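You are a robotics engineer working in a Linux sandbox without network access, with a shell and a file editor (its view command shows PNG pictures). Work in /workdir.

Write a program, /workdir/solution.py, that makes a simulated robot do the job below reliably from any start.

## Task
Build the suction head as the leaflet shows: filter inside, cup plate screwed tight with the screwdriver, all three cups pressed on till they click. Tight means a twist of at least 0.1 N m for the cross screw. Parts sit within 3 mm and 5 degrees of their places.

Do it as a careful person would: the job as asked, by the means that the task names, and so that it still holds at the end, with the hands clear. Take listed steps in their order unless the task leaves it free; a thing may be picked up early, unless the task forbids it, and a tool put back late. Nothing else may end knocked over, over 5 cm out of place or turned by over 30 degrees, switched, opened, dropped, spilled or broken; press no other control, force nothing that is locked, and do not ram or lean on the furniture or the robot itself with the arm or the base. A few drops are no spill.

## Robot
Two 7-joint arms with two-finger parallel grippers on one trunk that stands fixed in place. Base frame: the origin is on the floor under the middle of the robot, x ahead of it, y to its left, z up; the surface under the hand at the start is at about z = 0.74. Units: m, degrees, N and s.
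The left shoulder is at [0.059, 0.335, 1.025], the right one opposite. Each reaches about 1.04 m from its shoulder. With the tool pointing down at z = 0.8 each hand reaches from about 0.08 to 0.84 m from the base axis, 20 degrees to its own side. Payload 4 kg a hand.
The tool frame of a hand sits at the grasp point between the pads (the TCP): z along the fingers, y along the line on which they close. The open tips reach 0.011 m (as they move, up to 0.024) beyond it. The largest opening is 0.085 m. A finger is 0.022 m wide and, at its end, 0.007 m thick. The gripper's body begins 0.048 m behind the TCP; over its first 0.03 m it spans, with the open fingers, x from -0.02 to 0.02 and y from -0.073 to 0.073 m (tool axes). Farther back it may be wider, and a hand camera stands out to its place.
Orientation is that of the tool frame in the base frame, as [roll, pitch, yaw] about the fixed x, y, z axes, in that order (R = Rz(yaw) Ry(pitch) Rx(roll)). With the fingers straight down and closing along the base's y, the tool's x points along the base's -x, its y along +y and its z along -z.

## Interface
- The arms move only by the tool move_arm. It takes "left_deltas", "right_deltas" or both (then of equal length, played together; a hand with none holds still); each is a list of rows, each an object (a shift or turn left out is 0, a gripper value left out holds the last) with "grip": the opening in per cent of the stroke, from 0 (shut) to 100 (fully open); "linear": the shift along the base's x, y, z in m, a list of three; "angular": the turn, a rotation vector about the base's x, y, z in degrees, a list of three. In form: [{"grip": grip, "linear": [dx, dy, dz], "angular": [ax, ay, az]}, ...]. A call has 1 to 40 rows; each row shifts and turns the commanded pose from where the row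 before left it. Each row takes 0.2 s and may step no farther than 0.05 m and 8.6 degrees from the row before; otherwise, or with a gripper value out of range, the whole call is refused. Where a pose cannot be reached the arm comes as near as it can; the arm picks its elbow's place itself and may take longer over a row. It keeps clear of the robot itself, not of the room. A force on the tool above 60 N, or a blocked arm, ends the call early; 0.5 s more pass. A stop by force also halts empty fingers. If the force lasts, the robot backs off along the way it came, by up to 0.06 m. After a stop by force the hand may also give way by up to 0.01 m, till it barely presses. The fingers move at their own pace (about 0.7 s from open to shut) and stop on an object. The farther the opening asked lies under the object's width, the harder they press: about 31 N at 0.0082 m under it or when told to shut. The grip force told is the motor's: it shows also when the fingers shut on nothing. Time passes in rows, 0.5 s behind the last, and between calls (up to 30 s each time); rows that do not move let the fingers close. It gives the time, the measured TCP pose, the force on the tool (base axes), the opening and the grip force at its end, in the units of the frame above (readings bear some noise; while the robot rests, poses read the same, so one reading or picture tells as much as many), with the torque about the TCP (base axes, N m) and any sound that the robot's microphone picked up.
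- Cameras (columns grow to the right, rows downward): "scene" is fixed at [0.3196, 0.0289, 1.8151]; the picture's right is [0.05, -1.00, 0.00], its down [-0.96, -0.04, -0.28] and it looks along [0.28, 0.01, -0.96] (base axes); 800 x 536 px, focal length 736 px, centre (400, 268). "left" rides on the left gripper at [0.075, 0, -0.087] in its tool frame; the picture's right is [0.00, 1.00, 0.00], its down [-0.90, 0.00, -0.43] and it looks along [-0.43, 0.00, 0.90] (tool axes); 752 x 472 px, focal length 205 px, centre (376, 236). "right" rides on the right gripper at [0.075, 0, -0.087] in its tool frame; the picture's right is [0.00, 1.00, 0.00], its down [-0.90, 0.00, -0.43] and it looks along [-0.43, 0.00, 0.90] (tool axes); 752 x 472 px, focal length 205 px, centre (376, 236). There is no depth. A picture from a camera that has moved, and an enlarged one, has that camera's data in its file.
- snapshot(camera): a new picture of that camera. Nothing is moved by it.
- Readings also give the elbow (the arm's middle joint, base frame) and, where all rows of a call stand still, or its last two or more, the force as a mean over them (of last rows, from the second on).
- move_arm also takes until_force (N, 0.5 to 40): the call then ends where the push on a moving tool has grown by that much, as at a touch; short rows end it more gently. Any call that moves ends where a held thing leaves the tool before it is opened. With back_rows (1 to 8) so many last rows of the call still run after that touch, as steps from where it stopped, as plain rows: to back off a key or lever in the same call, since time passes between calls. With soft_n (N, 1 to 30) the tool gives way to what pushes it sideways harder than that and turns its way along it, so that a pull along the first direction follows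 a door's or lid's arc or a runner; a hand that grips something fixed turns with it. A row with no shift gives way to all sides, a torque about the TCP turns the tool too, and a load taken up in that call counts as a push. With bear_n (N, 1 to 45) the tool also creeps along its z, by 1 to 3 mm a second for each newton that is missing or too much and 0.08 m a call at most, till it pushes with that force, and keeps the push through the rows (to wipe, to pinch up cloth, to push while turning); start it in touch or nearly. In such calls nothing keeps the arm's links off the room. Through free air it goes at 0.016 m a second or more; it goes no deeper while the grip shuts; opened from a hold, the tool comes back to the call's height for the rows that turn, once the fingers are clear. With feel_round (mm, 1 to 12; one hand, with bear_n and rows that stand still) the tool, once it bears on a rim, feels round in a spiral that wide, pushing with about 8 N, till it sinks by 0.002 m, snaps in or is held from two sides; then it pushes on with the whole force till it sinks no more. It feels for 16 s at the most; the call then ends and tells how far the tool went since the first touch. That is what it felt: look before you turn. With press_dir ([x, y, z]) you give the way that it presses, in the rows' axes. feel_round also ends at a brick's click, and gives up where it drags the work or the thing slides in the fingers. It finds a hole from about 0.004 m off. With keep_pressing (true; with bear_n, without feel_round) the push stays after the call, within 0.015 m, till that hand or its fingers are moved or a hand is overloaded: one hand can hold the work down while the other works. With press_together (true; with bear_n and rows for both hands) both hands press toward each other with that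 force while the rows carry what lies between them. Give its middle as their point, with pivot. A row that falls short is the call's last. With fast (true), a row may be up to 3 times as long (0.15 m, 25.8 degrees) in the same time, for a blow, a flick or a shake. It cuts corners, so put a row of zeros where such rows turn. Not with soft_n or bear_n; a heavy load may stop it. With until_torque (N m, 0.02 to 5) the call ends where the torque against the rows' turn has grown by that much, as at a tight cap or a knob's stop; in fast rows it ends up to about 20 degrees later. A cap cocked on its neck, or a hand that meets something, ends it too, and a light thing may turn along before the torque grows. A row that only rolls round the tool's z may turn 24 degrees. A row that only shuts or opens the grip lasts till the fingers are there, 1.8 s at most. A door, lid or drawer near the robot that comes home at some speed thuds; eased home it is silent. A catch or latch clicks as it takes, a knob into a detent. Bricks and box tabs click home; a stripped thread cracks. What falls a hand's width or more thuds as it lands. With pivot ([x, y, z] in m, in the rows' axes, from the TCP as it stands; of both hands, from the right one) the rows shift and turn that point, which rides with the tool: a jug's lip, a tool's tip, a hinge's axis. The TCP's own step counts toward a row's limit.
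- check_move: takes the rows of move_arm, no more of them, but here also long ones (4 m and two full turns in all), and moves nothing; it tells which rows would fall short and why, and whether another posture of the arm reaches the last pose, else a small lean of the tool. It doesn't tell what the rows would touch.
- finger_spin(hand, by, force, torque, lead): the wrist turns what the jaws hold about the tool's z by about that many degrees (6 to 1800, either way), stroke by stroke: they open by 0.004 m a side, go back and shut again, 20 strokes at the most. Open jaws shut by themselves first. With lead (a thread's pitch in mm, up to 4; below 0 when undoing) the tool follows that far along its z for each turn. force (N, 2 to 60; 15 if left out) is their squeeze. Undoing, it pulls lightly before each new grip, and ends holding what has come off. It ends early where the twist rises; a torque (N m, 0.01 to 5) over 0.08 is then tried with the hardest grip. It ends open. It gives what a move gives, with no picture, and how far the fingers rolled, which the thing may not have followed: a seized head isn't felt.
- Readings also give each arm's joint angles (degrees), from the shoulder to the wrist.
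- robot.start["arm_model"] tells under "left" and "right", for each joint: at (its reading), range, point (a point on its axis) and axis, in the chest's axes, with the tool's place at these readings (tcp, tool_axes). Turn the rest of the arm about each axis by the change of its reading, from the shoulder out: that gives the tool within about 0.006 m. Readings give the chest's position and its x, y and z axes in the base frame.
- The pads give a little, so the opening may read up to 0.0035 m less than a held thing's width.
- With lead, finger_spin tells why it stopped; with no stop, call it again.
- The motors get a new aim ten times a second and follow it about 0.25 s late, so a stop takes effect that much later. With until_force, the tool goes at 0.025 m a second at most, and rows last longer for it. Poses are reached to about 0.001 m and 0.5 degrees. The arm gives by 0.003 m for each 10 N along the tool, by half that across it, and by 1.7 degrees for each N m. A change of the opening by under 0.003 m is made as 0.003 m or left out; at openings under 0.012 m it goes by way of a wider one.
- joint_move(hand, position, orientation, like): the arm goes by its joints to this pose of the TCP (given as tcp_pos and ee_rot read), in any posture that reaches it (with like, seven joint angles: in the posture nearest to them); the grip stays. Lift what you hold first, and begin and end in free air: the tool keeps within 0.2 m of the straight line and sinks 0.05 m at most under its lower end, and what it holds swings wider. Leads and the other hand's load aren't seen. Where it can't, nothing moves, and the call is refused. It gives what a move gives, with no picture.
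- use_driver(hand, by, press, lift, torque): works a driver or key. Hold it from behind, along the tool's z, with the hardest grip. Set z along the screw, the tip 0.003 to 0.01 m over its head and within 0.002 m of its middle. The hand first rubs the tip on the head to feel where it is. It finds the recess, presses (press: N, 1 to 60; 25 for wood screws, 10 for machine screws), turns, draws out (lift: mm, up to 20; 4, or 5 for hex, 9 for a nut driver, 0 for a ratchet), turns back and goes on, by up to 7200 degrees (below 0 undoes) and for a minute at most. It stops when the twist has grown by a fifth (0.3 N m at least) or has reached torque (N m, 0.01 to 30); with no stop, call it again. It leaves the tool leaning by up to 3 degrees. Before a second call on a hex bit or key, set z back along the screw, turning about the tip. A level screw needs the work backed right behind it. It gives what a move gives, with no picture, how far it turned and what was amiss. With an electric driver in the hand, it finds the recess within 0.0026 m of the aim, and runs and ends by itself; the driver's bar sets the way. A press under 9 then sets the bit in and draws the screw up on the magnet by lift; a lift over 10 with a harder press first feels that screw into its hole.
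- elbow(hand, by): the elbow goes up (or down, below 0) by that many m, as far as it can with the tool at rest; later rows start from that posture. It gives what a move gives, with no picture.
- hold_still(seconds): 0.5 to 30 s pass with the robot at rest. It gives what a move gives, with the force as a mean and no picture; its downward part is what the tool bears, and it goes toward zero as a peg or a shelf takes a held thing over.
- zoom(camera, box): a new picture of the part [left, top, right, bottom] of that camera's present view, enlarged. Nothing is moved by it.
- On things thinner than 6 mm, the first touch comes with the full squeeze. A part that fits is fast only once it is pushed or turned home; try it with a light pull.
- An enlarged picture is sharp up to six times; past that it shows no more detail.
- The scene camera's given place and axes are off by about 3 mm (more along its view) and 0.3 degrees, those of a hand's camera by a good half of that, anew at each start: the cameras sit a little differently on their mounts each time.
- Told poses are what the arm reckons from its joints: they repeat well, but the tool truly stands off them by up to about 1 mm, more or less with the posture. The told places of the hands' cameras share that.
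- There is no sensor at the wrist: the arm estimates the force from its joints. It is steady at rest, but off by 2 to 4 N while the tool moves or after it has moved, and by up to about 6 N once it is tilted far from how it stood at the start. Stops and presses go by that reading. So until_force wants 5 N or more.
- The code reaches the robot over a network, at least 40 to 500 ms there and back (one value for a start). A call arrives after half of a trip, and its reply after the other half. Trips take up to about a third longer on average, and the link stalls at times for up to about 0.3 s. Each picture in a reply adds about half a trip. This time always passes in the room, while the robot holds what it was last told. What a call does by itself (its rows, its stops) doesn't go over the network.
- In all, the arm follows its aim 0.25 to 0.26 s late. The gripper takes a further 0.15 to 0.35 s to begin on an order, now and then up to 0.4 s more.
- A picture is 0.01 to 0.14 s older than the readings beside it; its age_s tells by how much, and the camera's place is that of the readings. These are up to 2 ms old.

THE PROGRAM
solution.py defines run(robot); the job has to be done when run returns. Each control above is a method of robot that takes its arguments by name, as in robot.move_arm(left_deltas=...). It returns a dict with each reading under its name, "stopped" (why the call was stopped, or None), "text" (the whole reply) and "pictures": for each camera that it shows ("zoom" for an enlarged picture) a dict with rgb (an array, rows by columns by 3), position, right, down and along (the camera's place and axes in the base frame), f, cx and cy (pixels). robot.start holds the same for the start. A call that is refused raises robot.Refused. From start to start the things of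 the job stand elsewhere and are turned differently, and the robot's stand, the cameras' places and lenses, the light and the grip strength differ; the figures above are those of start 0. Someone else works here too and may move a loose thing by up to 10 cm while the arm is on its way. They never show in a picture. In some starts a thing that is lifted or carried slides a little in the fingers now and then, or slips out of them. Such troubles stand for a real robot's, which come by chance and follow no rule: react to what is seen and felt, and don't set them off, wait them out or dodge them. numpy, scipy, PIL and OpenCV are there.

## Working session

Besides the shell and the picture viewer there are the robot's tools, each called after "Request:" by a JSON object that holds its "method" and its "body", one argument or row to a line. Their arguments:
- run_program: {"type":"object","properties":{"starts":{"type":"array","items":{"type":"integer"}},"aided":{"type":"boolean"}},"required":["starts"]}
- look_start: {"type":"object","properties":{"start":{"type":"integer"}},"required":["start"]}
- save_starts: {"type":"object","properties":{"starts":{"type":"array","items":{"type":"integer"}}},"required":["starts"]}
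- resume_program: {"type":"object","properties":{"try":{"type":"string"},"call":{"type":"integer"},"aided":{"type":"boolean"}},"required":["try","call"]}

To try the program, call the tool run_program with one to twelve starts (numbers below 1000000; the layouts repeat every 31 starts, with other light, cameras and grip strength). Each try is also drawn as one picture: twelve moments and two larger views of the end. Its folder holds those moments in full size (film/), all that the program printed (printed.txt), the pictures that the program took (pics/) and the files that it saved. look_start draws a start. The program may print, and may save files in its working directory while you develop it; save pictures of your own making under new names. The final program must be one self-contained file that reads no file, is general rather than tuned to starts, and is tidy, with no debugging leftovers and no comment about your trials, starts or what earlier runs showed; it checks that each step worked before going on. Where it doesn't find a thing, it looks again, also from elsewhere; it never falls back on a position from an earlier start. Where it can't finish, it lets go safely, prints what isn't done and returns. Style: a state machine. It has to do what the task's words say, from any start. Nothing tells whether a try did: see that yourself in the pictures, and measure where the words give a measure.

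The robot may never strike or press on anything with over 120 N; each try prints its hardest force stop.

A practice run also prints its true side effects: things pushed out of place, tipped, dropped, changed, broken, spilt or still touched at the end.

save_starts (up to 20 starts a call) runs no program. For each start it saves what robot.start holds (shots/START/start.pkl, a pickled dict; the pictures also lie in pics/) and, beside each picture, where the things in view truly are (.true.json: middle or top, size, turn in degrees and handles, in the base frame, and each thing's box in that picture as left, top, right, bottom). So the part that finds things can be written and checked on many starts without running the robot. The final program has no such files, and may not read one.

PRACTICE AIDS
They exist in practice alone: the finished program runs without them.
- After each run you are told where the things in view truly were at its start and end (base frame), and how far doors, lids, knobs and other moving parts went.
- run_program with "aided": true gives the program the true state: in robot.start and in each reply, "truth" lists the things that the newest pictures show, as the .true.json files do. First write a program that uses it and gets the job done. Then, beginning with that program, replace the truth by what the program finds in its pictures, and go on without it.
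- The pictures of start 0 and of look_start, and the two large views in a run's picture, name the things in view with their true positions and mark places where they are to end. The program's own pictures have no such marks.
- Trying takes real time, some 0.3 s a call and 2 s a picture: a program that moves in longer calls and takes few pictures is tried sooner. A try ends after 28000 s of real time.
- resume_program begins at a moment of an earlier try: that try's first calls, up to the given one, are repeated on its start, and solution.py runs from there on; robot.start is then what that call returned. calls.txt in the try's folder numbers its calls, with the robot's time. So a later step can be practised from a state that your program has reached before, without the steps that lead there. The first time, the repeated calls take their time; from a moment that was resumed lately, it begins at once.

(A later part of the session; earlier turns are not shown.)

```bash
cd /workdir; cat src/20_vision.py src/30_arm.py
```

```text
# ----------------------------------------------------------------------- vision

SHADES = {"grey": (1 / 3, 1 / 3, 1 / 3), "dark": (-1 / 3, -1 / 3, -1 / 3), "blue": (-1.5, 0, 1.5),
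          "orange": (2, -1.5, -0.5), "red": (3, -3, 0), "green": (-2.5, 5, -2.5), "brass": (1, 1, -2)}


def smooth(image, sigma):
    return cv2.GaussianBlur(image.astype(np.float32), (0, 0), sigma)


def disc(radius):
    return cv2.getStructuringElement(cv2.MORPH_ELLIPSE, (2 * int(round(radius)) + 1,) * 2)


def grown(mask, pixels):
    return cv2.dilate(mask.astype(np.uint8), disc(pixels)) > 0


class View:
    """A picture with its camera. Its colours are scaled so that the table is near 1."""

    def __init__(self, picture, white, error=0.0, hidden=()):
        self.rgb = picture["rgb"].astype(np.float32) / np.float32(white)
        self.position = np.asarray(picture["position"], float) + error
        self.axes = np.array([picture[k] for k in ("right", "down", "along")], float)
        self.f, self.centre = picture["f"], np.array([picture["cx"], picture["cy"]]) - 0.5
        self.size = np.array(self.rgb.shape[1::-1])
        self.hidden = [solid for solid in hidden if self.cover([solid]).any()]
        self.shades = {}

    def shade(self, name):
        """The picture with its colours mixed so that one kind of surface stands out."""
        if name not in self.shades:
            self.shades[name] = self.roughness() if name == "rough" else self.rgb @ np.float32(SHADES[name])
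        return self.shades[name]

    def tint(self, name):
        """Like shade, but the same in light and shadow."""
        return smooth(self.shade(name), 0.8) / (smooth(self.rgb.max(axis=2), 0.8) + 0.06)

    def roughness(self):
        """Fine detail that runs both ways: a screw has it; bare surfaces, shadows and straight edges have not."""
        down, across = np.gradient(smooth(self.shade("grey"), 1.1) - smooth(self.shade("grey"), 2.7))
        a, b, c = (smooth(product, 2) for product in (across * across, across * down, down * down))
        mean, spread = (a + c) / 2, np.hypot((a - c) / 2, b)
        detail = np.sqrt(np.maximum(mean - spread, 0)) - 0.1 * np.sqrt(mean + spread)
        detail = np.maximum(detail - 1.3 * np.median(detail), 0)
        return detail / (detail + 0.0006) * ~self.cover(self.hidden)

    def project(self, points):
        d = (np.asarray(points) - self.position) @ self.axes.T
        return self.centre + self.f * d[..., :2] / np.maximum(d[..., 2:], 0.005)

    def at_height(self, pixel, z):
        ray = np.append((np.asarray(pixel) - self.centre) / self.f, 1) @ self.axes
        return self.position + ray * (z - self.position[2]) / ray[2]

    def scale(self, point):
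        """Pixels per metre at a point."""
        return self.f / max(0.005, (point - self.position) @ self.axes[2])

    @property
    def table_scale(self):
        return self.scale(self.at_height((self.size - 1) / 2, TABLE))

    def shows(self, points, margin=3):
        uv = self.project(points)
        return np.all((uv > margin) & (uv < self.size - 1 - margin), axis=-1)

    def share(self, points):
        """The share of these points that are in the picture and not behind the robot."""
        us, vs = np.clip(self.project(points), 0, self.size - 1).round().astype(int).T
        return float(np.mean(self.shows(points) & ~self.cover(self.hidden)[vs, us]))

    def cover(self, solids):
        """The pixels that these solids cover."""
        mask = np.zeros(self.size[::-1], np.uint8)
        for solid in solids:
            corners = np.clip(self.project(solid), -2e4, 2e4).round().astype(np.int32)
            cv2.fillConvexPoly(mask, cv2.convexHull(corners), 1)
        return mask > 0

    def spots(self, mask, z, least, most):
        """The middles of the mask's blobs whose inner radius lies within bounds, at height z."""
        depth = cv2.distanceTransform(mask.astype(np.uint8), cv2.DIST_L2, 5)
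        peaks = np.argwhere((depth > 0) & (depth == cv2.dilate(depth, np.ones((5, 5)))))
        found, taken = [], []
        for v, u in sorted(peaks, key=lambda p: -depth[p[0], p[1]])[:1500]:
            point = self.at_height((u, v), z)
            radius = depth[v, u] / self.scale(point)
            if radius >= least and all(apart(point, p) > 1.6 * r for p, r in taken):
                taken.append((point, radius))
                if radius <= most:
                    found.append(point)
        return found

    def hull(self, solid):
        """A convex solid's corners on its outline, their pixels, and its edges' outward normals."""
        uv = self.project(solid)
        order = cv2.convexHull(uv.astype(np.float32), returnPoints=False)[:, 0]
        edges = np.roll(uv[order], -1, axis=0) - uv[order]
        keep = np.linalg.norm(edges, axis=1) > 1e-6
        return solid[order][keep], uv[order][keep], unit(edges[keep]) @ [[0, -1], [1, 0]]

    def outline(self, solids, hidden=(), count=160):
        """Points on the visible outline of a union of convex solids, and its normals in the picture."""
        hulls = [self.hull(s) for s in [*solids, *hidden, *self.hidden]]
        points, normals = [], []
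        spans = [np.linalg.norm(np.roll(uv, -1, axis=0) - uv, axis=1) for _, uv, _ in hulls[:len(solids)]]
        spacing = sum(s.sum() for s in spans) / (3 * count)
        for i, span in enumerate(spans):
            corners, _, outward = hulls[i]
            ends = np.cumsum(span)
            way = np.arange(spacing / 2, ends[-1], spacing)
            k = np.searchsorted(ends, way)
            back = ((ends[k] - way) / span[k])[:, None]
            p = back * corners[k] + (1 - back) * np.roll(corners, -1, axis=0)[k]
            uv, free = self.project(p) + 0.1 * outward[k], self.shows(p)
            for j, (_, pixels, sides) in enumerate(hulls):
                if j != i and len(pixels) > 2:
                    free &= (uv @ sides.T - np.sum(pixels * sides, axis=1)).max(axis=1) > 0
            points.append(p[free])
            normals.append(outward[k][free])
        points, normals = np.vstack(points), np.vstack(normals)
        every = max(1, len(points) // count)
        return points[::every], normals[::every]


class Camera:
    """One of the robot's cameras. Its place and error are told in the frame of what carries it."""

    def __init__(self, robot, name, carrier=np.eye(4)):
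        self.robot, self.name = robot, name
        picture = robot.snapshot(camera=name)["pictures"][name]
        directions = np.transpose([picture[k] for k in ("right", "down", "along")])
        self.place = inverse(carrier) @ pose(picture["position"], directions)
        self.f, self.centre = picture["f"], np.array([picture["cx"], picture["cy"]])
        self.size = np.array(picture["rgb"].shape[1::-1])
        self.white, self.error = np.ones(3), np.zeros(3)

    def look(self, point=None, radius=None, carrier=np.eye(4), hidden=()):
        """A new picture: the whole view, or enlarged so that it shows this radius round the point."""
        error = carrier[:3, :3] @ self.error
        if point is None:
            picture = self.robot.snapshot(camera=self.name)["pictures"][self.name]
        else:
            seen = apply(inverse(carrier @ self.place), point - error)
            scale = self.f / max(seen[2], 0.02)
            half = self.size * np.clip(radius * scale / self.size[1], 1 / 12, 1 / 2.02)
            middle = np.clip(self.centre + scale * seen[:2], half, self.size - half)
            corners = np.r_[middle - half, middle + half].tolist()
            picture = self.robot.zoom(camera=self.name, box=corners)["pictures"]["zoom"]
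        return View(picture, self.white, error, hidden)

    def balance(self, view):
        """Takes the commonest colour of a picture, the table's, as white."""
        self.white = self.white * np.median(view.rgb.reshape(-1, 3), axis=0)


class Edges:
    """Tells how well an outline, moved in many ways, lies on the edges of one picture."""

    def __init__(self, view, name, points, normals, doubt):
        self.view, self.points, self.normals, self.signed = view, points, normals, name != "grey"
        scale = view.scale(points.mean(axis=0))
        blur = max(1.1, 0.4 * doubt * scale, 0.0007 * scale if name == "rough" else 0)
        uv = view.project(points)
        border = 3 * (doubt * scale + blur) + 4
        self.corner = np.maximum(uv.min(axis=0) - border, 0).astype(int)
        right, bottom = (uv.max(axis=0) + border).astype(int)
        part = smooth(view.shade(name)[self.corner[1]:bottom, self.corner[0]:right], blur)
        self.slopes = np.dstack(np.gradient(part)[::-1]).astype(np.float32) * np.float32(2.5 * np.hypot(blur, 1.3))

    def strength(self, points):
        uv = (self.view.project(points) - self.corner).astype(np.float32)
        slope = cv2.remap(self.slopes, uv[..., 0], uv[..., 1], cv2.INTER_CUBIC)
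        across = -np.sum(slope * self.normals, axis=-1)
        along = slope[..., 0] * self.normals[:, 1] - slope[..., 1] * self.normals[:, 0]
        edge = np.maximum((across if self.signed else np.abs(across)) - 0.7 * np.abs(along), 0)
        return edge / (edge + 0.25)


def fit(views, looks, T, shift, twist=(0, 0, 0), frame=np.eye(3), hidden=(), rounds=4, tries=160):
    """Moves a model from pose T till its outlines lie on the edges of the pictures.

    looks is a list of (shade name, solids). shift and twist tell how far the pose may be off
    along and about the axes of frame. Returns the pose and its quality, from 0 to 1.
    """
    random = np.random.default_rng(0)
    leeway = np.r_[shift, np.radians(twist)]
    size = max(np.linalg.norm(s, axis=1).max() for _, solids in looks for s in solids)
    mean, spread, quality = np.zeros(6), np.diag((leeway > 0) * 1.0), 0.0

    def placed(x):
        change = np.atleast_2d(x) * leeway
        return Rotation.from_rotvec(change[:, 3:] @ frame.T).as_matrix() @ T[:3, :3], origin(T) + change[:, :3] @ frame.T

    doubt = max(max(shift), 0.5 * size * leeway[3:].max())
    for _ in range(rounds):
        now = pose(*[a[0] for a in placed(mean)][::-1])
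        edges = []
        for view, (name, solids) in itertools.product(views, looks):
            points, normals = view.outline(moved(now, solids), hidden)
            if len(points) >= 12:
                edges.append((Edges(view, name, points, normals, doubt), apply(inverse(now), points)))
        if not edges:
            return T, 0.0
        for _ in range(4):
            x = np.clip(mean + random.standard_normal((tries, 6)) @ spread, -3, 3)
            x[0] = mean
            R, p = placed(x)
            marks = np.mean([e.strength(local @ R.transpose(0, 2, 1) + p[:, None]).mean(axis=1) for e, local in edges], 0)
            best = x[np.argsort(-marks * (1 - 0.006 * np.sum(x ** 2, axis=1)))[:tries // 8]]
            values, vectors = np.linalg.eigh(np.cov(best.T) + np.outer(best.mean(0) - mean, best.mean(0) - mean) / 2)
            mean, spread, quality = best.mean(axis=0), (vectors * np.sqrt(np.maximum(values, 0))).T, marks.max()
        doubt /= 3
        spread = 1.3 * spread + np.diag(leeway > 0) * 0.3 * doubt / max(max(shift), 1e-4)
    return pose(*[a[0] for a in placed(mean)][::-1]), float(quality)



def best_fit(starts, fit_from, enough):
    """The best result of fitting from one pose after the other, till a result is good enough."""
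    best = starts[0], 0.0
    for T in starts:
        best = max(best, fit_from(T), key=lambda result: result[1])
        if best[1] > enough:
            break
    return best

# ------------------------------------------------------------------------- arms

STROKE = 0.085
UPPER_ARM, FOREARM, WRIST = 0.4208, 0.3143, 0.3095
PAD_HALF_WIDTH, PAD_CORNER = 0.0109, 0.0047

# The way along which a hand draws back (x, y, yaw), as far as it takes to clear the scene camera's view.
RETREAT = ((0.28, 0.55, 90), (0.114, 0.68, 130), (-0.105, 0.644, 165))


def fingertip(opening):
    """How far the fingertips reach beyond the TCP."""
    return 0.024 - 0.057 * (1 - np.sqrt(1 - (opening / 0.114 - 0.088) ** 2))


def pad(opening):
    """The outline of a finger's pad, halfway between the fingers in the tool frame."""
    tip, arc = fingertip(opening), np.radians(np.linspace(0, 90, 7))
    half = np.column_stack([PAD_HALF_WIDTH - PAD_CORNER * (1 - np.cos(arc)), 0 * arc, tip - PAD_CORNER * (1 - np.sin(arc))])
    half = np.vstack([[PAD_HALF_WIDTH, 0, tip - 0.0372], half])
    return np.vstack([half, half[::-1] * [-1, 1, 1]])


def hand_boxes(opening):
    """The hand as boxes (low corner, high corner) in the tool frame: six of the fingers, then the rest."""
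    tip, w = fingertip(opening), opening / 2
    fingers = [((-0.011, w, tip - 0.006), (0.011, w + 0.0075, tip)),
               ((-0.0115, w, tip - 0.034), (0.0115, w + 0.014, tip - 0.006)),
               ((-0.02, w, tip - 0.058), (0.02, w + 0.032, tip - 0.034))]
    fingers += [((a[0], -b[1], a[2]), (b[0], -a[1], b[2])) for a, b in fingers]
    knuckles = max(0.063, w + 0.031)
    return np.array(fingers + [((-0.02, -knuckles, -0.095), (0.02, knuckles, min(tip - 0.052, -0.03))),
                               ((-0.046, -0.044, -0.15), (0.046, 0.044, -0.076)),
                               ((0.04, -0.02, -0.125), (0.1, 0.02, -0.078)),
                               ((-0.07, -0.05, -0.2), (0.085, 0.05, -0.135)),
                               ((-0.05, -0.05, -0.36), (0.05, 0.05, -0.2))])


@functools.lru_cache
def hand_points(opening):
    """Points all over the hand's surface, in the tool frame."""
    points = []
    for low, high in hand_boxes(opening):
        spacing = 0.003 + 0.07 * (0.024 - high[2])
        lines = [np.linspace(a, b, int((b - a) / spacing) + 2) for a, b in zip(low, high)]
        grid = np.stack(np.meshgrid(*lines), axis=-1).reshape(-1, 3)
        points.append(grid[np.any(np.isclose(grid, low) | np.isclose(grid, high), axis=1)])
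    points, outline = np.vstack(points), pad(opening)[:8]
    at_tips = points[:, 2] > outline[1, 2]
    width = np.interp(points[at_tips, 2], outline[:, 2], outline[:, 0])
    points[at_tips, 0] = np.clip(points[at_tips, 0], -width, width)
    return points


def eased(steps):
    """The shares of a way of so many steps, row by row, with a gentle start and end."""
    n = int(np.ceil(steps)) + 2
    pace = np.minimum(2.5, np.minimum(np.arange(1, n + 1), np.arange(n, 0, -1)))
    return np.cumsum(pace) / pace.sum()


class Arm:
    """One arm: its readings, its camera, and its load in the tool frame."""

    def __init__(self, robot, name, readings):
        self.robot, self.name, self.readings = robot, name, readings
        self.side = 1 if name == "left" else -1
        self.shoulder = np.array([0.059, 0.335 * self.side, 1.025])
        self.retreat = [pose([x, y * self.side, 0.95], tool_axes(yaw * self.side)) for x, y, yaw in RETREAT]
        self.parking = 0
        self.camera = Camera(robot, name, self.pose)
        self.load, self.at_rest, self.clicks = None, True, 0

    def read(self, key):
        return self.readings[f"{self.name}_{key}"]

    @property
    def pose(self):
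        return pose(self.read("tcp_pos"), Rotation.from_euler("xyz", self.read("ee_rot"), degrees=True).as_matrix())

    @property
    def opening(self):
        return self.read("opening")

    @property
    def parked(self):
        return near(self.pose, self.retreat[self.parking], 0.01, 5)

    @property
    def flipped(self):
        """Whether the shoulder has turned over, which leaves its first joint too little room."""
        return self.read("joint angles")[1] < 0

    @property
    def held(self):
        """The load in the base frame."""
        return Thing(self.load.kind, self.pose @ self.load.pose)

    @property
    def solids(self):
        """Hulls round the parts of the hand, the six of the fingers first, and round the arm's links."""
        joints, cube = [self.shoulder, self.read("elbow"), origin(backed(self.pose, WRIST))], box(*[(-0.055, 0.055)] * 3)
        return moved(self.pose, [box(*corners.T) for corners in hand_boxes(self.opening)]) \
            + [np.vstack([a + cube, b + cube]) for a, b in zip(joints, joints[1:])]

    def points(self):
        """Points all over the hand and its load, in the tool frame."""
        return np.vstack([hand_points(round(self.opening, 3)), *(self.load.solids if self.load else [])])

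    # Reach

    def posture(self, T):
        """For a tool pose: the arm's stretch, the wrist's bend and roll, and the yaw that centres the last joint."""
        way = origin(T) - WRIST * T[:3, 2] - self.shoulder
        stretch = np.linalg.norm(way)
        dip = np.arccos(np.clip((stretch ** 2 + FOREARM ** 2 - UPPER_ARM ** 2) / (2 * stretch * FOREARM), -1, 1))
        forearm = turn([-way[1], way[0], 0], np.degrees(dip)) @ way
        roll = wrap(bearing(swing(T[:3, 2], -Z) @ forearm) - bearing(way))
        return stretch, angle(forearm, T[:3, 2]), roll, bearing(way) + roll + 163 * self.side

    def strain(self, T):
        """How awkward a tool pose is for this arm: 0 if easy, infinite if out of reach."""
        stretch, bend, roll, middle = self.posture(T)
        last_joint = abs(wrap(yaw_and_lean(T[:3, :3])[0] - middle))
        if not (0.3 < stretch < 0.724 and 22 < bend < 114 and abs(roll) < 125 and last_joint < 155):
            return np.inf
        return sum(max(0, excess) for excess in ((stretch - 0.69) / 0.015, (45 - bend) / 10, (bend - 100) / 7,
                                                 (abs(roll) - 90) / 15, (last_joint - 115) / 15))

    def within_reach(self, T):
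        """The pose, drawn level toward the shoulder as far as the arm's length asks."""
        way = origin(backed(T, WRIST)) - self.shoulder
        excess = np.hypot(*way[:2]) - np.sqrt(0.722 ** 2 - way[2] ** 2)
        return shifted(T, -max(0, excess) * unit(way * [1, 1, 0]))

    def path(self, goals, step=0.04, turn_step=7.0):
        """Poses in short steps from the hand's pose through the goals; long turns go the way that the last joint allows."""
        poses, T = [], self.pose
        for goal in goals:
            (yaw, lean), (new_yaw, new_lean) = yaw_and_lean(T[:3, :3]), yaw_and_lean(goal[:3, :3])
            spin, way = wrap(new_yaw - yaw), origin(goal) - origin(T)
            if abs(spin) > 5 or np.linalg.norm(way) > 0.1:
                middle, new_middle = self.posture(T)[3], self.posture(goal)[3]
                spin = new_middle + wrap(new_yaw - new_middle) - middle - wrap(yaw - middle)
            steps = max(np.linalg.norm(way) / step, (abs(spin) + np.linalg.norm(new_lean - lean)) / turn_step)
            if steps > 1e-3:
                poses += [pose(origin(T) + k * way, tool_axes(yaw + k * spin, lean + k * (new_lean - lean)))
                          for k in eased(steps)]
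            T = goal
        return poses or [T]

    def rows(self, poses):
        return [{"linear": (origin(b) - origin(a)).tolist(), "angular": rotation_vector(b[:3, :3] @ a[:3, :3].T).tolist()}
                for a, b in zip([self.pose] + poses, poses)]

    def can_follow(self, goals):
        """Asks the robot whether the whole way through the goals is in reach."""
        poses = self.path(goals)
        poses = poses[::-1][::len(poses) // 40 + 1][::-1]
        try:
            reply = self.robot.check_move(**{self.name + "_deltas": self.rows(poses)})
        except self.robot.Refused:
            return False
        return "every row is in reach" in reply["text"]

    # Moves

    def call(self, tool, **arguments):
        try:
            reply = getattr(self.robot, tool)(**arguments)
        except self.robot.Refused as refusal:
            raise Setback(f"the robot refused {tool}: {refusal}")
        self.readings.update(reply)
        self.at_rest = tool == "hold_still"
        self.clicks += "snap" in reply["text"].partition("heard")[2]
        if self.load and (self.opening < 0.002 or "left the tool" in (reply["stopped"] or "")):
            name, self.load = self.load.kind.name, None
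            raise Setback(f"the {name} slipped out of the {self.name} hand")
        return reply

    def play(self, rows, **options):
        return self.call("move_arm", **{self.name + "_deltas": rows}, **options)

    def move(self, *goals, step=0.04, turn_step=7.0, **options):
        """Moves through the goals; returns why it was stopped, or None."""
        poses = self.path(goals, step, turn_step)
        for first in range(0, len(poses), 40):
            part = poses[first:first + 40]
            stop = self.play(self.rows(part), **options)["stopped"]
            if not stop and not options and not near(self.pose, part[-1], 0.005, 3):
                stop = self.play(self.rows(self.path(part[-1:], step, turn_step)[:40]))["stopped"]
            if stop or not near(self.pose, part[-1], 0.01, 4):
                return stop or "it fell short"
        return None

    def go(self, *goals, **options):
        stop = self.move(*goals, **options)
        if stop:
            raise Setback(f"the {self.name} hand was stopped: {stop}")

    def rest(self):
        if not self.at_rest:
            self.call("hold_still", seconds=0.6)

    def go_exactly(self, goal):
        """Goes to a nearby pose, and again while the hand comes to rest beside it."""
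        for _ in range(3):
            self.rest()
            if near(self.pose, goal, 0.0003, 0.3):
                break
            self.go(goal, step=0.01, turn_step=4)

    def lift(self, height, step=0.015):
        self.go(self.within_reach(raised(self.pose, height)), step=step)
        self.rest()

    def lower(self, depth, force=6.0, step=0.002):
        """Goes down gently; returns whether the hand or its load touched something on the way."""
        return bool(self.move(raised(self.pose, -depth), step=step, until_force=force))

    def press(self, lowest):
        """Pushes down ever harder, till something clicks or the hand sinks to the lowest height; then eases off."""
        clicks, aim = self.clicks, origin(self.pose)[2]
        while self.clicks == clicks and self.read("wrist_force")[2] < 32 and aim + 0.03 > origin(self.pose)[2] > lowest:
            self.play([{"linear": [0, 0, -0.002]}] * 2 + [{}])
            aim -= 0.004
        self.play([{"linear": [0, 0, (origin(self.pose)[2] - aim) / 4]}] * 4)

    def twist(self, point, axis, degrees, pace):
        """Presses along an axis and turns clockwise about it; returns whether the twist rose and stopped it."""
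        step = pose(point, turn(axis, -pace)) @ pose(-point)
        for done in np.arange(0, degrees, 30 * pace):
            count = min(30, round((degrees - done) / pace))
            poses = [np.linalg.matrix_power(step, k + 1) @ self.pose for k in range(count)]
            stop = self.play(self.rows(poses), bear_n=10, press_dir=(-axis).tolist(), until_torque=0.4)["stopped"]
            if stop and "torque" not in stop:
                raise Setback(f"the {self.name} hand was stopped: {stop}")
            if stop:
                return True
        return False

    def grip(self, opening):
        self.play([{"grip": float(np.clip(100 * opening / STROKE, 0, 100))}])

    def let_go(self, opening):
        self.load = None
        self.grip(opening)
        self.rest()

    # Looks

    def look(self, point=None, radius=None):
        self.rest()
        return self.camera.look(point, radius, self.pose, self.solids[:7])

    def unwind(self):
        """Takes the arm by its joints into its working posture, over the table's near side."""
        self.call("joint_move", hand=self.name, position=[0.36, 0.24 * self.side, 0.95],
                  orientation=[180, 0, wrap(180 + 30 * self.side)], like=[-10, 18, -30, 120, 15, 45, 115])

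    def calibrate(self):
        """Learns the table's colour and, from the open fingers' outline, where the camera truly sits."""
        self.grip(STROKE)
        self.lift(-0.09, step=0.03)
        self.camera.balance(self.look(apply(self.pose, [0.05, 0, 0.1]), 0.05))
        pads = [np.vstack([pad(STROKE) + side * y * Y for y in (0.0425, 0.049)]) for side in (1, -1)]
        results = []
        for _ in range(2):
            self.go(shifted(self.pose, 0.09 * self.side * Y))
            self.rest()
            view = self.camera.look(origin(self.pose), 0.05, self.pose)
            seen, quality = fit([view], [("dark", pads)], self.pose, (0.002, 0.002, 0.003), frame=self.pose[:3, :3], rounds=5)
            results.append((quality, origin(inverse(self.pose) @ seen)))
        quality, offset = max(results, key=lambda result: result[0])
        if quality < 0.25:
            raise Setback(f"the {self.name} camera does not show the fingers")
        self.camera.error = self.camera.error - offset
```

```bash
cd /workdir; cat src/50_planner.py src/70_job.py
```

```text
# --------------------------------------------------------------------- planning

HOVER, CLIMB = 0.05, 1.5
ROOM_COST = {0.012: 0, 0.006: 1, 0.003: 3, 0.001: 7, 0.0: np.inf}

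# Where to grip the lying screwdriver: place along it, span, cost.
BLADE_GRIPS = [(0.085, 0.006, 0), (0.07, 0.006, 3), (0.055, 0.006, 5), (0.04, 0.006, 7)]
HANDLE_GRIPS = [(0.15, 0.031, 0), (0.165, 0.031, 1), (0.18, 0.031, 3), (0.19, 0.031, 6)]

# Ways to pinch a lying screw: slant to its axis, place along it, span, cost; and its inset in the pads, cost.
SCREW_PINCHES = [(0, 0.0157, 0.011, 0), (0, 0.005, 0.011, 6), (15, 0.0157, 0.013, 2), (30, 0.012, 0.016, 2),
                 (45, 0.0105, 0.018, 4), (60, 0.0095, 0.019, 5), (75, 0.009, 0.019, 6), (90, 0.009, 0.019, 6)]
SCREW_INSETS = [(0.008, 0), (0.004, 1.5), (-0.004, 1.5), (0.001, 10), (-0.001, 10)]


@dataclass
class Grasp:
    """A way to take a thing: the tool's pose, the span between the fingers, and their play as they come."""
    pose: np.ndarray
    span: float
    play: float
    cost: float
    creeps: bool = False
    arm: Arm = None

    @property
    def opening(self):
        return self.span + self.play

    def before(self, height):
        """The pose from which the hand comes: straight down, or along its fingers if it creeps under a roof."""
        return backed(self.pose, 1.5 * height) if self.creeps else raised(self.pose, height)


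def hovers(arm, grasp):
    """Whether the hand stands over a grasp, ready to go down."""
    return near(arm.pose, arm.within_reach(grasp.before(HOVER)), 0.015, 20)


def lookout(arm, point, yaw, relief):
    """The tool pose at a point for a look downward, or as much higher as the bench asks."""
    T = pose(point, tool_axes(yaw))
    return arm.within_reach(raised(T, max(0, relief.lift(apply(T, arm.points()), 0.015))))


def flight(arm, goals, relief, least):
    """Waypoints through the goals that clear the bench and keep the least height over the table; a load stays low."""
    poses, points = [arm.pose] + arm.path(goals, 0.008, 3), arm.points()
    lifts = np.array([max(relief.lift(p, 0.016), TABLE + least - p[:, 2].min()) for p in (apply(T, points) for T in poses)])
    level = np.array([origin(T)[2] for T in poses])
    heights = level + (lifts if arm.load else np.maximum(lifts, 0))
    heights[[0, -1]] = np.maximum(heights, level)[[0, -1]]
    way = np.cumsum([0] + [apart(origin(a), origin(b)) + difference(a, b)[1] / 1000 for a, b in zip(poses, poses[1:])])
    heights = (heights - CLIMB * np.abs(way[:, None] - way)).max(axis=1)
    heights = np.minimum(np.maximum.accumulate(heights), np.maximum.accumulate(heights[::-1])[::-1])
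    corners = cv2.approxPolyDP(np.float32([way, heights]).T.copy(), 0.003, False)[:, 0, 0]
    stations = [np.argmin([sum(difference(T, goal)) for T in poses]) for goal in goals[:-1]]
    kept = sorted({0, *stations, *np.abs(way - corners[:, None]).argmin(axis=1), len(poses) - 1})
    return [arm.within_reach(raised(poses[i], heights[i] - level[i])) for i in kept]


def hold_of(T, thing):
    """How a thing sits in a hand at pose T. The x axis of a turned part is taken to point toward the wrist."""
    hold = inverse(T) @ thing.pose
    return hold if thing.kind is CUP_PLATE else pose(origin(hold), axes(hold[:3, 2], 0.01 * X - Z))


def plain_grasps(thing, at, span, more_cost=0.0):
    """Grasps across the axis of a standing or lying thing, so far along it."""
    kind, standing, spot = thing.kind, not thing.lies, thing.along(at)
    tilt = swing(Z, thing.axis * np.sign(thing.axis[2])) if standing else np.eye(3)
    yaws = range(0, 360, 15) if standing else bearing(thing.axis) + np.array([0, 180])
    steep = thing.upright or kind is DRIVER
    pitches = range(-30, 31, 10) if steep else range(-50, 51, 10)
    floor = thing.floor
    for yaw, pitch in itertools.product(yaws, pitches):
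        T = pose(spot, tilt @ tool_axes(yaw) @ turn(Y, pitch))
        T = backed(T, fingertip(span) - kind.grip_depth)
        T = raised(T, max(0, floor + 0.003 - apply(T, pad(span))[:, 2].min()))
        for play, cost in ((0.016, 0), (0.008, 2)):
            yield Grasp(T, span, play, more_cost + cost + abs(pitch) / (6 if steep else 25))


def pinch(point, floor, yaw, pitch, inset):
    """The tool pose with the fingertips just over the floor and the point this far inside the pads.

    The inset is counted from the pads' edge on the tool's -x side, or from the other edge if below 0.
    """
    R = tool_axes(yaw) @ turn(Y, pitch)
    outline = pad(SCREW.width) @ R.T
    low = outline[:, 2].min()
    a, b, level = outline[:-1], outline[1:], low + 0.0045
    cut = (a[:, 2] < level) != (b[:, 2] < level)
    edges = a[cut] + (b - a)[cut] * ((level - a[cut, 2]) / (b - a)[cut, 2])[:, None]
    spot = edges[1 if inset > 0 else 0] + inset * unit(edges[0] - edges[1])
    return pose([*(point - spot)[:2], floor + 0.001 - low], R)


def head_grasps(screw):
    """Grasps on a lying screw's head that leave its shank free."""
    head, floor = screw.along(SCREW.grip_at), screw.middle[2] - SCREW.lying_height
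    for pitch, (play, cost) in itertools.product(range(0, 51, 10), ((0.007, 0), (0.004, 2))):
        yield Grasp(pinch(head, floor, bearing(-screw.axis), -pitch, 0.0035), SCREW.width, play, cost + pitch / 10)


def any_screw_grasps(screw):
    """Grasps that are only good for moving a screw: across it, aslant, or end to end."""
    floor = screw.middle[2] - SCREW.lying_height
    for (slant, at, span, cost), (inset, risk) in itertools.product(SCREW_PINCHES, SCREW_INSETS):
        for yaw, pitch in itertools.product({slant, 180 - slant, 180 + slant, -slant % 360}, range(-50, 51, 10)):
            T = pinch(screw.along(at), floor, bearing(screw.axis) + yaw, pitch, inset)
            for play, more in ((0.007, 0), (0.004, 2)):
                yield Grasp(T, span, play, cost + risk + more + abs(pitch) / 20)


def shank_grasps(screw):
    """Grasps on a screw that stands on its head, aslant so that it can be laid down."""
    for yaw, pitch in itertools.product(range(0, 360, 15), range(-40, 41, 10)):
        T = backed(pose(screw.along(0.005), tool_axes(yaw) @ turn(Y, pitch)), fingertip(0.006) - 0.004)
        yield Grasp(T, 0.006, 0.012, (40 - abs(pitch)) / 10)


def grasps_on(thing, for_good):
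    """The ways to take a thing: for good, or just to move it to another place."""
    kind = thing.kind
    if kind is DRIVER:
        grips = BLADE_GRIPS if for_good else BLADE_GRIPS + HANDLE_GRIPS
        return [grasp for grip in grips for grasp in plain_grasps(thing, *grip)]
    if kind is AIR_FILTER and not thing.upright:
        return [] if for_good else plain_grasps(thing, kind.length / 2, kind.width)
    if kind is not SCREW or thing.upright:
        return plain_grasps(thing, kind.grip_at, kind.width)
    if for_good:
        return head_grasps(thing) if thing.lies else []
    if not thing.lies:
        return shank_grasps(thing)
    return [*any_screw_grasps(thing), *plain_grasps(thing, kind.grip_at, kind.width, 12)]


def awkwardness(arm, T, opening, relief, creeping=False):
    """How tight a tool pose is for reach and room; infinite if it cannot be taken."""
    strain = arm.strain(T)
    if np.isinf(strain):
        return strain
    local = hand_points(round(opening, 3))
    sag = 0.06 * (fingertip(opening) - local[:, 2:])
    return strain + ROOM_COST[relief.room(apply(T, local) - sag * Z, creeping)]


def best_goal(arm, hold, opening, goals, relief, limit=np.inf):
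    """Of the goals (a pose of the load and its cost), the best one: its whole cost, and the load's pose."""
    best, release = (limit, None), inverse(hold)
    for goal, cost in goals:
        if cost < best[0]:
            cost += awkwardness(arm, goal @ release, opening, relief)
            best = (cost, goal) if cost < best[0] else best
    return best


def best_grasp(arms, thing, grasps, goals, relief, tried, limit=np.inf):
    """The grasp that takes the thing to one of the goals with the least cost under the limit, or None."""
    grasps, rated = list(grasps), []
    if len(relief.roofed(thing.middle + ring(0.02, 0), 0.012)):
        grasps += [replace(grasp, cost=grasp.cost + 5, creeps=True) for grasp in grasps]
    for grasp, arm in itertools.product(grasps, arms):
        cost = grasp.cost + awkwardness(arm, grasp.pose, grasp.opening, relief, grasp.creeps)
        if cost < limit and grasp.creeps:
            cost += awkwardness(arm, grasp.before(HOVER), grasp.opening, relief) / 2
        if cost < limit:
            cost += 4 * sum(near(grasp.pose, T, 0.012, 20) for T in tried) + difference(arm.pose, grasp.pose)[1] / 180
            rated.append(replace(grasp, cost=cost - 3 * hovers(arm, grasp), arm=arm))
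    best = None
    for grasp in sorted(rated, key=lambda g: g.cost)[:80]:
        if grasp.cost < limit:
            hold = hold_of(grasp.pose, thing)
            cost, goal = best_goal(grasp.arm, hold, grasp.opening, goals, relief, limit - grasp.cost)
            if goal is not None:
                limit = grasp.cost + cost
                best = replace(grasp, cost=limit)
    return best


def spun(seats):
    """Goals for a round part: the seats, turned any way."""
    return [(seat @ pose(R=turn(Z, a)), 0) for seat in seats for a in range(0, 360, 15)]


def spare_places(kind, relief, side):
    """Goals just over bare table that both hands reach; a screw is best left pointing at the arm on this side."""
    grid = [np.array([x, y, TABLE]) for x in np.arange(0.34, 0.53, 0.03) for y in np.arange(-0.2, 0.33, 0.04)]
    around = np.vstack([ring(r + kind.radius, 0) for r in (-kind.radius, 0, 0.02, 0.04, 0.06)])
    free = [p for p in grid if relief.height(p + around, 0.012).max() < TABLE + 0.001]
    goals = []
    for point, a in itertools.product(sorted(free, key=lambda p: apart(p, (0.44, 0.06)))[:2], range(0, 360, 15)):
        foot = point + 0.003 * Z
        if kind is SCREW:
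            cost, tip_raised = abs(wrap(a + 35 * side)) / 40, pose(point + 0.016 * Z, axes(heading(a) - 0.45 * Z, Z))
            goals += [(kind.lying(foot, a), cost), (tip_raised, cost + 8), (kind.standing(foot, a), 14), (kind.upended(foot, a), 22)]
        else:
            goals.append((kind.standing(foot, a), 0))
        if kind is AIR_FILTER:
            goals.append((kind.upended(foot, a), 0))
        if kind in (AIR_FILTER, SUCTION_CUP):
            goals.append((kind.lying(foot, a), 12 + abs(wrap(a - 180)) / 40))
    return sorted(goals, key=lambda goal: goal[1])

# ---------------------------------------------------------------------- the job

WORK_AREA = box(np.linspace(0.35, 0.85, 9), np.linspace(-0.25, 0.4, 9), [TABLE])
HANDOVER = pose([0.42, -0.06, 0.805], axes([0, 1, 1], Z))
HANDLE_HOLD = inverse(pose(0.155 * Z, axes(-Z, Y)))


class Job(Worker):
    """The state machine. Each state returns the next one; after a Setback it is entered anew by way of recover."""
    PATIENCE = 24

    def __init__(self, robot):
        super().__init__(robot)
        self.interrupted, self.felt_home = None, {CUP_PLATE: [], SUCTION_CUP: []}
        self.head, self.tight = None, 0
        self.blade_hold = None

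    def run(self):
        state, visits = self.get_ready, Counter()
        while state:
            visits[state] += 1
            if visits[state] > self.PATIENCE:
                state = self.give_up
            try:
                following = state()
            except Setback as setback:
                print(f"{state.__name__}: {setback}")
                if state != self.recover:
                    self.interrupted, visits[self.recover] = state, 0
                following = self.recover
            state = following

    def get_ready(self):
        for arm in self.arms:
            arm.unwind()
            arm.calibrate()
            arm.lift(0.09, step=0.045)
            for arm.parking, station in enumerate(arm.retreat):
                arm.go(station)
                view = self.scene.look(hidden=arm.solids)
                if view.share(WORK_AREA[view.shows(WORK_AREA)]) > 0.95:
                    break
        return self.find_fixtures

    def find_fixtures(self):
        if self.bench:
            self.park()
        self.scene.balance(self.scene.look(np.array([0.5, 0.05, TABLE]), 0.15))
        view = self.scene.look()
        leaflet, housing = find_leaflet(view), find_housing(self.scene.look(origin(find_housing(view)), 0.06))
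        self.bench, places = Bench(housing, leaflet), [housing]
        for yaw in (60, 240):
            self.hover(self.left, origin(places[-1]) + 0.07 * Z, yaw)
            places.append(find_housing(self.left.look(origin(places[-1]), 0.07)))
        if not near(places[1], places[2], 0.004, 3):
            raise Setback("the two close looks at the housing do not agree")
        error = np.mean([origin(T) for T in places[1:]], axis=0) - origin(housing)
        yaw = np.mean([bearing(T[:3, 0]) for T in places[1:]])
        self.scene.error = self.scene.error + error
        self.bench = Bench(pose(origin(housing) + error, turn(Z, yaw)), shifted(leaflet, error))
        return self.insert_filter

    def insert_filter(self):
        seats = self.bench.seats(AIR_FILTER)
        if self.confirm(AIR_FILTER, seats):
            return self.clear_round_housing
        goals = spun(seats)
        arm = self.fetch(AIR_FILTER, goals)
        goal = self.bring(arm, self.choose_goal(arm, goals), 0.045, [("red", moved(pose(FILTER_DEPTH * Z), SEAL))])
        self.set_in(arm, goal, FILTER_DEPTH, 0.004, probing(0.0015, 2))
        self.release(arm)
        return self.insert_filter

    def clear_round_housing(self):
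        """Moves away the screws and cups that the growing head would overhang."""
        self.survey()
        bench = self.bench
        head = moved(bench.housing, CUP_PLATE.solids) + [s for seat in bench.seats(SUCTION_CUP) for s in moved(seat, CUP)]
        for thing in bench.all(SCREW) + bench.all(SUCTION_CUP):
            places = self.resting_places(thing.kind, 1)
            if apart(thing.middle, origin(bench.housing)) < 0.16:
                now, later = (self.plan(thing, places, self.arms, False, more=more) for more in ((), head))
                if now and (not later or later.cost > now.cost + 2.5) and self.move_aside(thing, 1):
                    return self.clear_round_housing
        return self.seat_plate

    def seat_plate(self):
        if self.confirm(CUP_PLATE, self.felt_home[CUP_PLATE]):
            return self.stand_screw
        goal = self.bench.housing
        arm = self.fetch(CUP_PLATE, [(goal, 0)])
        self.bring(arm, goal, 0.035)
        self.set_in(arm, goal, 0.014, 0.0035, probing(0.0012, 2))
        self.felt_home[CUP_PLATE] = [goal]
        self.bench.mounted.append(Thing(CUP_PLATE, goal))
        self.release(arm)
        return self.seat_plate

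    def stand_screw(self):
        seats = [raised(seat, -SCREW_TRAVEL * (i < self.tight)) for i, seat in enumerate(self.bench.seats(SCREW))]
        if self.confirm(SCREW, seats):
            return self.take_driver
        goals = spun([raised(seat, 0.002) for seat in self.bench.free_seats(SCREW)])
        arm = self.fetch(SCREW, goals)
        if abs(arm.opening - SCREW.width) > 0.002:
            raise Setback("the screw is not held by its head")
        goal = self.bring(arm, self.choose_goal(arm, goals), 0.016, [("dark", [ring(0.0034, PLATE_TOP - 0.0025)])])
        self.set_in(arm, goal, PLATE_TOP - 0.002, 0.003, probing(0.0012, 2))
        self.release(arm, 0.005)
        return self.stand_screw

    def take_driver(self):
        """The right hand lifts the screwdriver by its blade, and the left takes its handle from behind."""
        giver = self.fetch(DRIVER, [(HANDOVER, 0)], [self.right])
        self.blade_hold = giver.load.pose
        self.travel(giver, HANDOVER @ inverse(giver.load.pose))
        self.hand_over(giver, HANDLE_HOLD, 0.031)
        return self.tighten

    def tighten(self):
        if not self.left.load:
            return self.take_driver
        if self.head is None:
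            self.head = self.find_head(self.left, self.bench.seats(SCREW)[self.tight])
        if self.head is None:
            return self.return_driver
        self.drive(self.left, self.head)
        self.head, self.tight = None, self.tight + 1
        return self.tighten if self.tight < SCREW.count else self.return_driver

    def return_driver(self):
        if self.left.load:
            self.travel(self.left, HANDOVER @ inverse(self.left.load.pose))
            self.hand_over(self.left, self.blade_hold, DRIVER.width)
            self.put_down(self.right, self.resting_places(DRIVER, self.right.side))
        if self.at_home(self.find(DRIVER)[0]):
            return self.press_cup if self.tight == SCREW.count else self.stand_screw
        goals = self.resting_places(DRIVER, self.right.side)
        self.put_down(self.fetch(DRIVER, goals), goals)
        return self.return_driver

    def press_cup(self):
        if self.confirm(SUCTION_CUP, self.felt_home[SUCTION_CUP]):
            self.park()
            print("The suction head is built.")
            return None
        goals = spun(self.bench.free_seats(SUCTION_CUP))
        arm = self.fetch(SUCTION_CUP, goals)
        seat = self.choose_goal(arm, goals)
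        nipple = moved(pose(-NIPPLES[0] - CUP_SEAT * Z), BRASS[1:2]) + lathe((-0.005, 0.0078), (0.0005, 0.0078))
        goal = self.bring(arm, seat, 0.032, [("brass", nipple)])
        grasp, clicks = goal @ inverse(arm.load.pose), arm.clicks
        self.set_in(arm, goal, 0.01, 0.012, [np.zeros(3)])
        arm.press(origin(grasp)[2] - 0.004)
        if arm.clicks == clicks and origin(arm.pose)[2] > origin(grasp)[2] + 0.005:
            raise Setback("the cup does not go onto the nipple")
        self.release(arm, 0.012)
        if arm.clicks == clicks:
            self.push_home(arm, goal)
        if arm.clicks == clicks:
            raise Setback("the cup does not click")
        self.bench.mounted.append(Thing(SUCTION_CUP, seat))
        self.felt_home[SUCTION_CUP] = [cup.pose for cup in self.bench.built_in(SUCTION_CUP)]
        if not self.straighten(arm, goal, grasp):
            print("A cup may not stand quite straight.")
        return self.press_cup

    def recover(self):
        """Lifts the hands clear and frees them; only a screwdriver in working hold is kept."""
        self.upset = True
        for arm in sorted((arm for arm in self.arms if self.bench and not arm.parked), key=lambda arm: bool(arm.load)):
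            headroom = origin(arm.retreat[0])[2] - origin(arm.pose)[2]
            if headroom > 0.01:
                self.lift_off(arm, HOVER if not arm.load else 0.03)
            if arm.flipped or not arm.load and not arm.can_follow([raised(arm.pose, 0.01), arm.retreat[0]]):
                arm.move(arm.within_reach(raised(arm.pose, max(0.01, headroom))))
                arm.unwind()
            if arm.load and not (arm.load.kind is DRIVER and near(arm.load.pose, HANDLE_HOLD, 0.05, 30)):
                self.put_down(arm, self.resting_places(arm.load.kind, arm.side))
        return self.interrupted

    def give_up(self):
        """Leaves the hands empty and clear, and tells what is not done."""
        if DRIVER in self.homes:
            with suppress(Setback):
                self.return_driver()
        for arm in self.arms:
            with suppress(Setback):
                if arm.load:
                    arm.lower(arm.held.floor - TABLE + 0.005, step=0.005)
                    self.release(arm)
        if self.bench:
            with suppress(Setback):
                self.park()
        for kind in (AIR_FILTER, CUP_PLATE, SCREW, SUCTION_CUP):
            missing = len(self.bench.free_seats(kind)) if self.bench else kind.count
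            if missing:
                print(f"Not done: {missing} x {kind.name} not in place.")
        if self.tight < SCREW.count:
            print(f"Not done: {SCREW.count - self.tight} x screw not tight.")


def run(robot):
    Job(robot).run()
```

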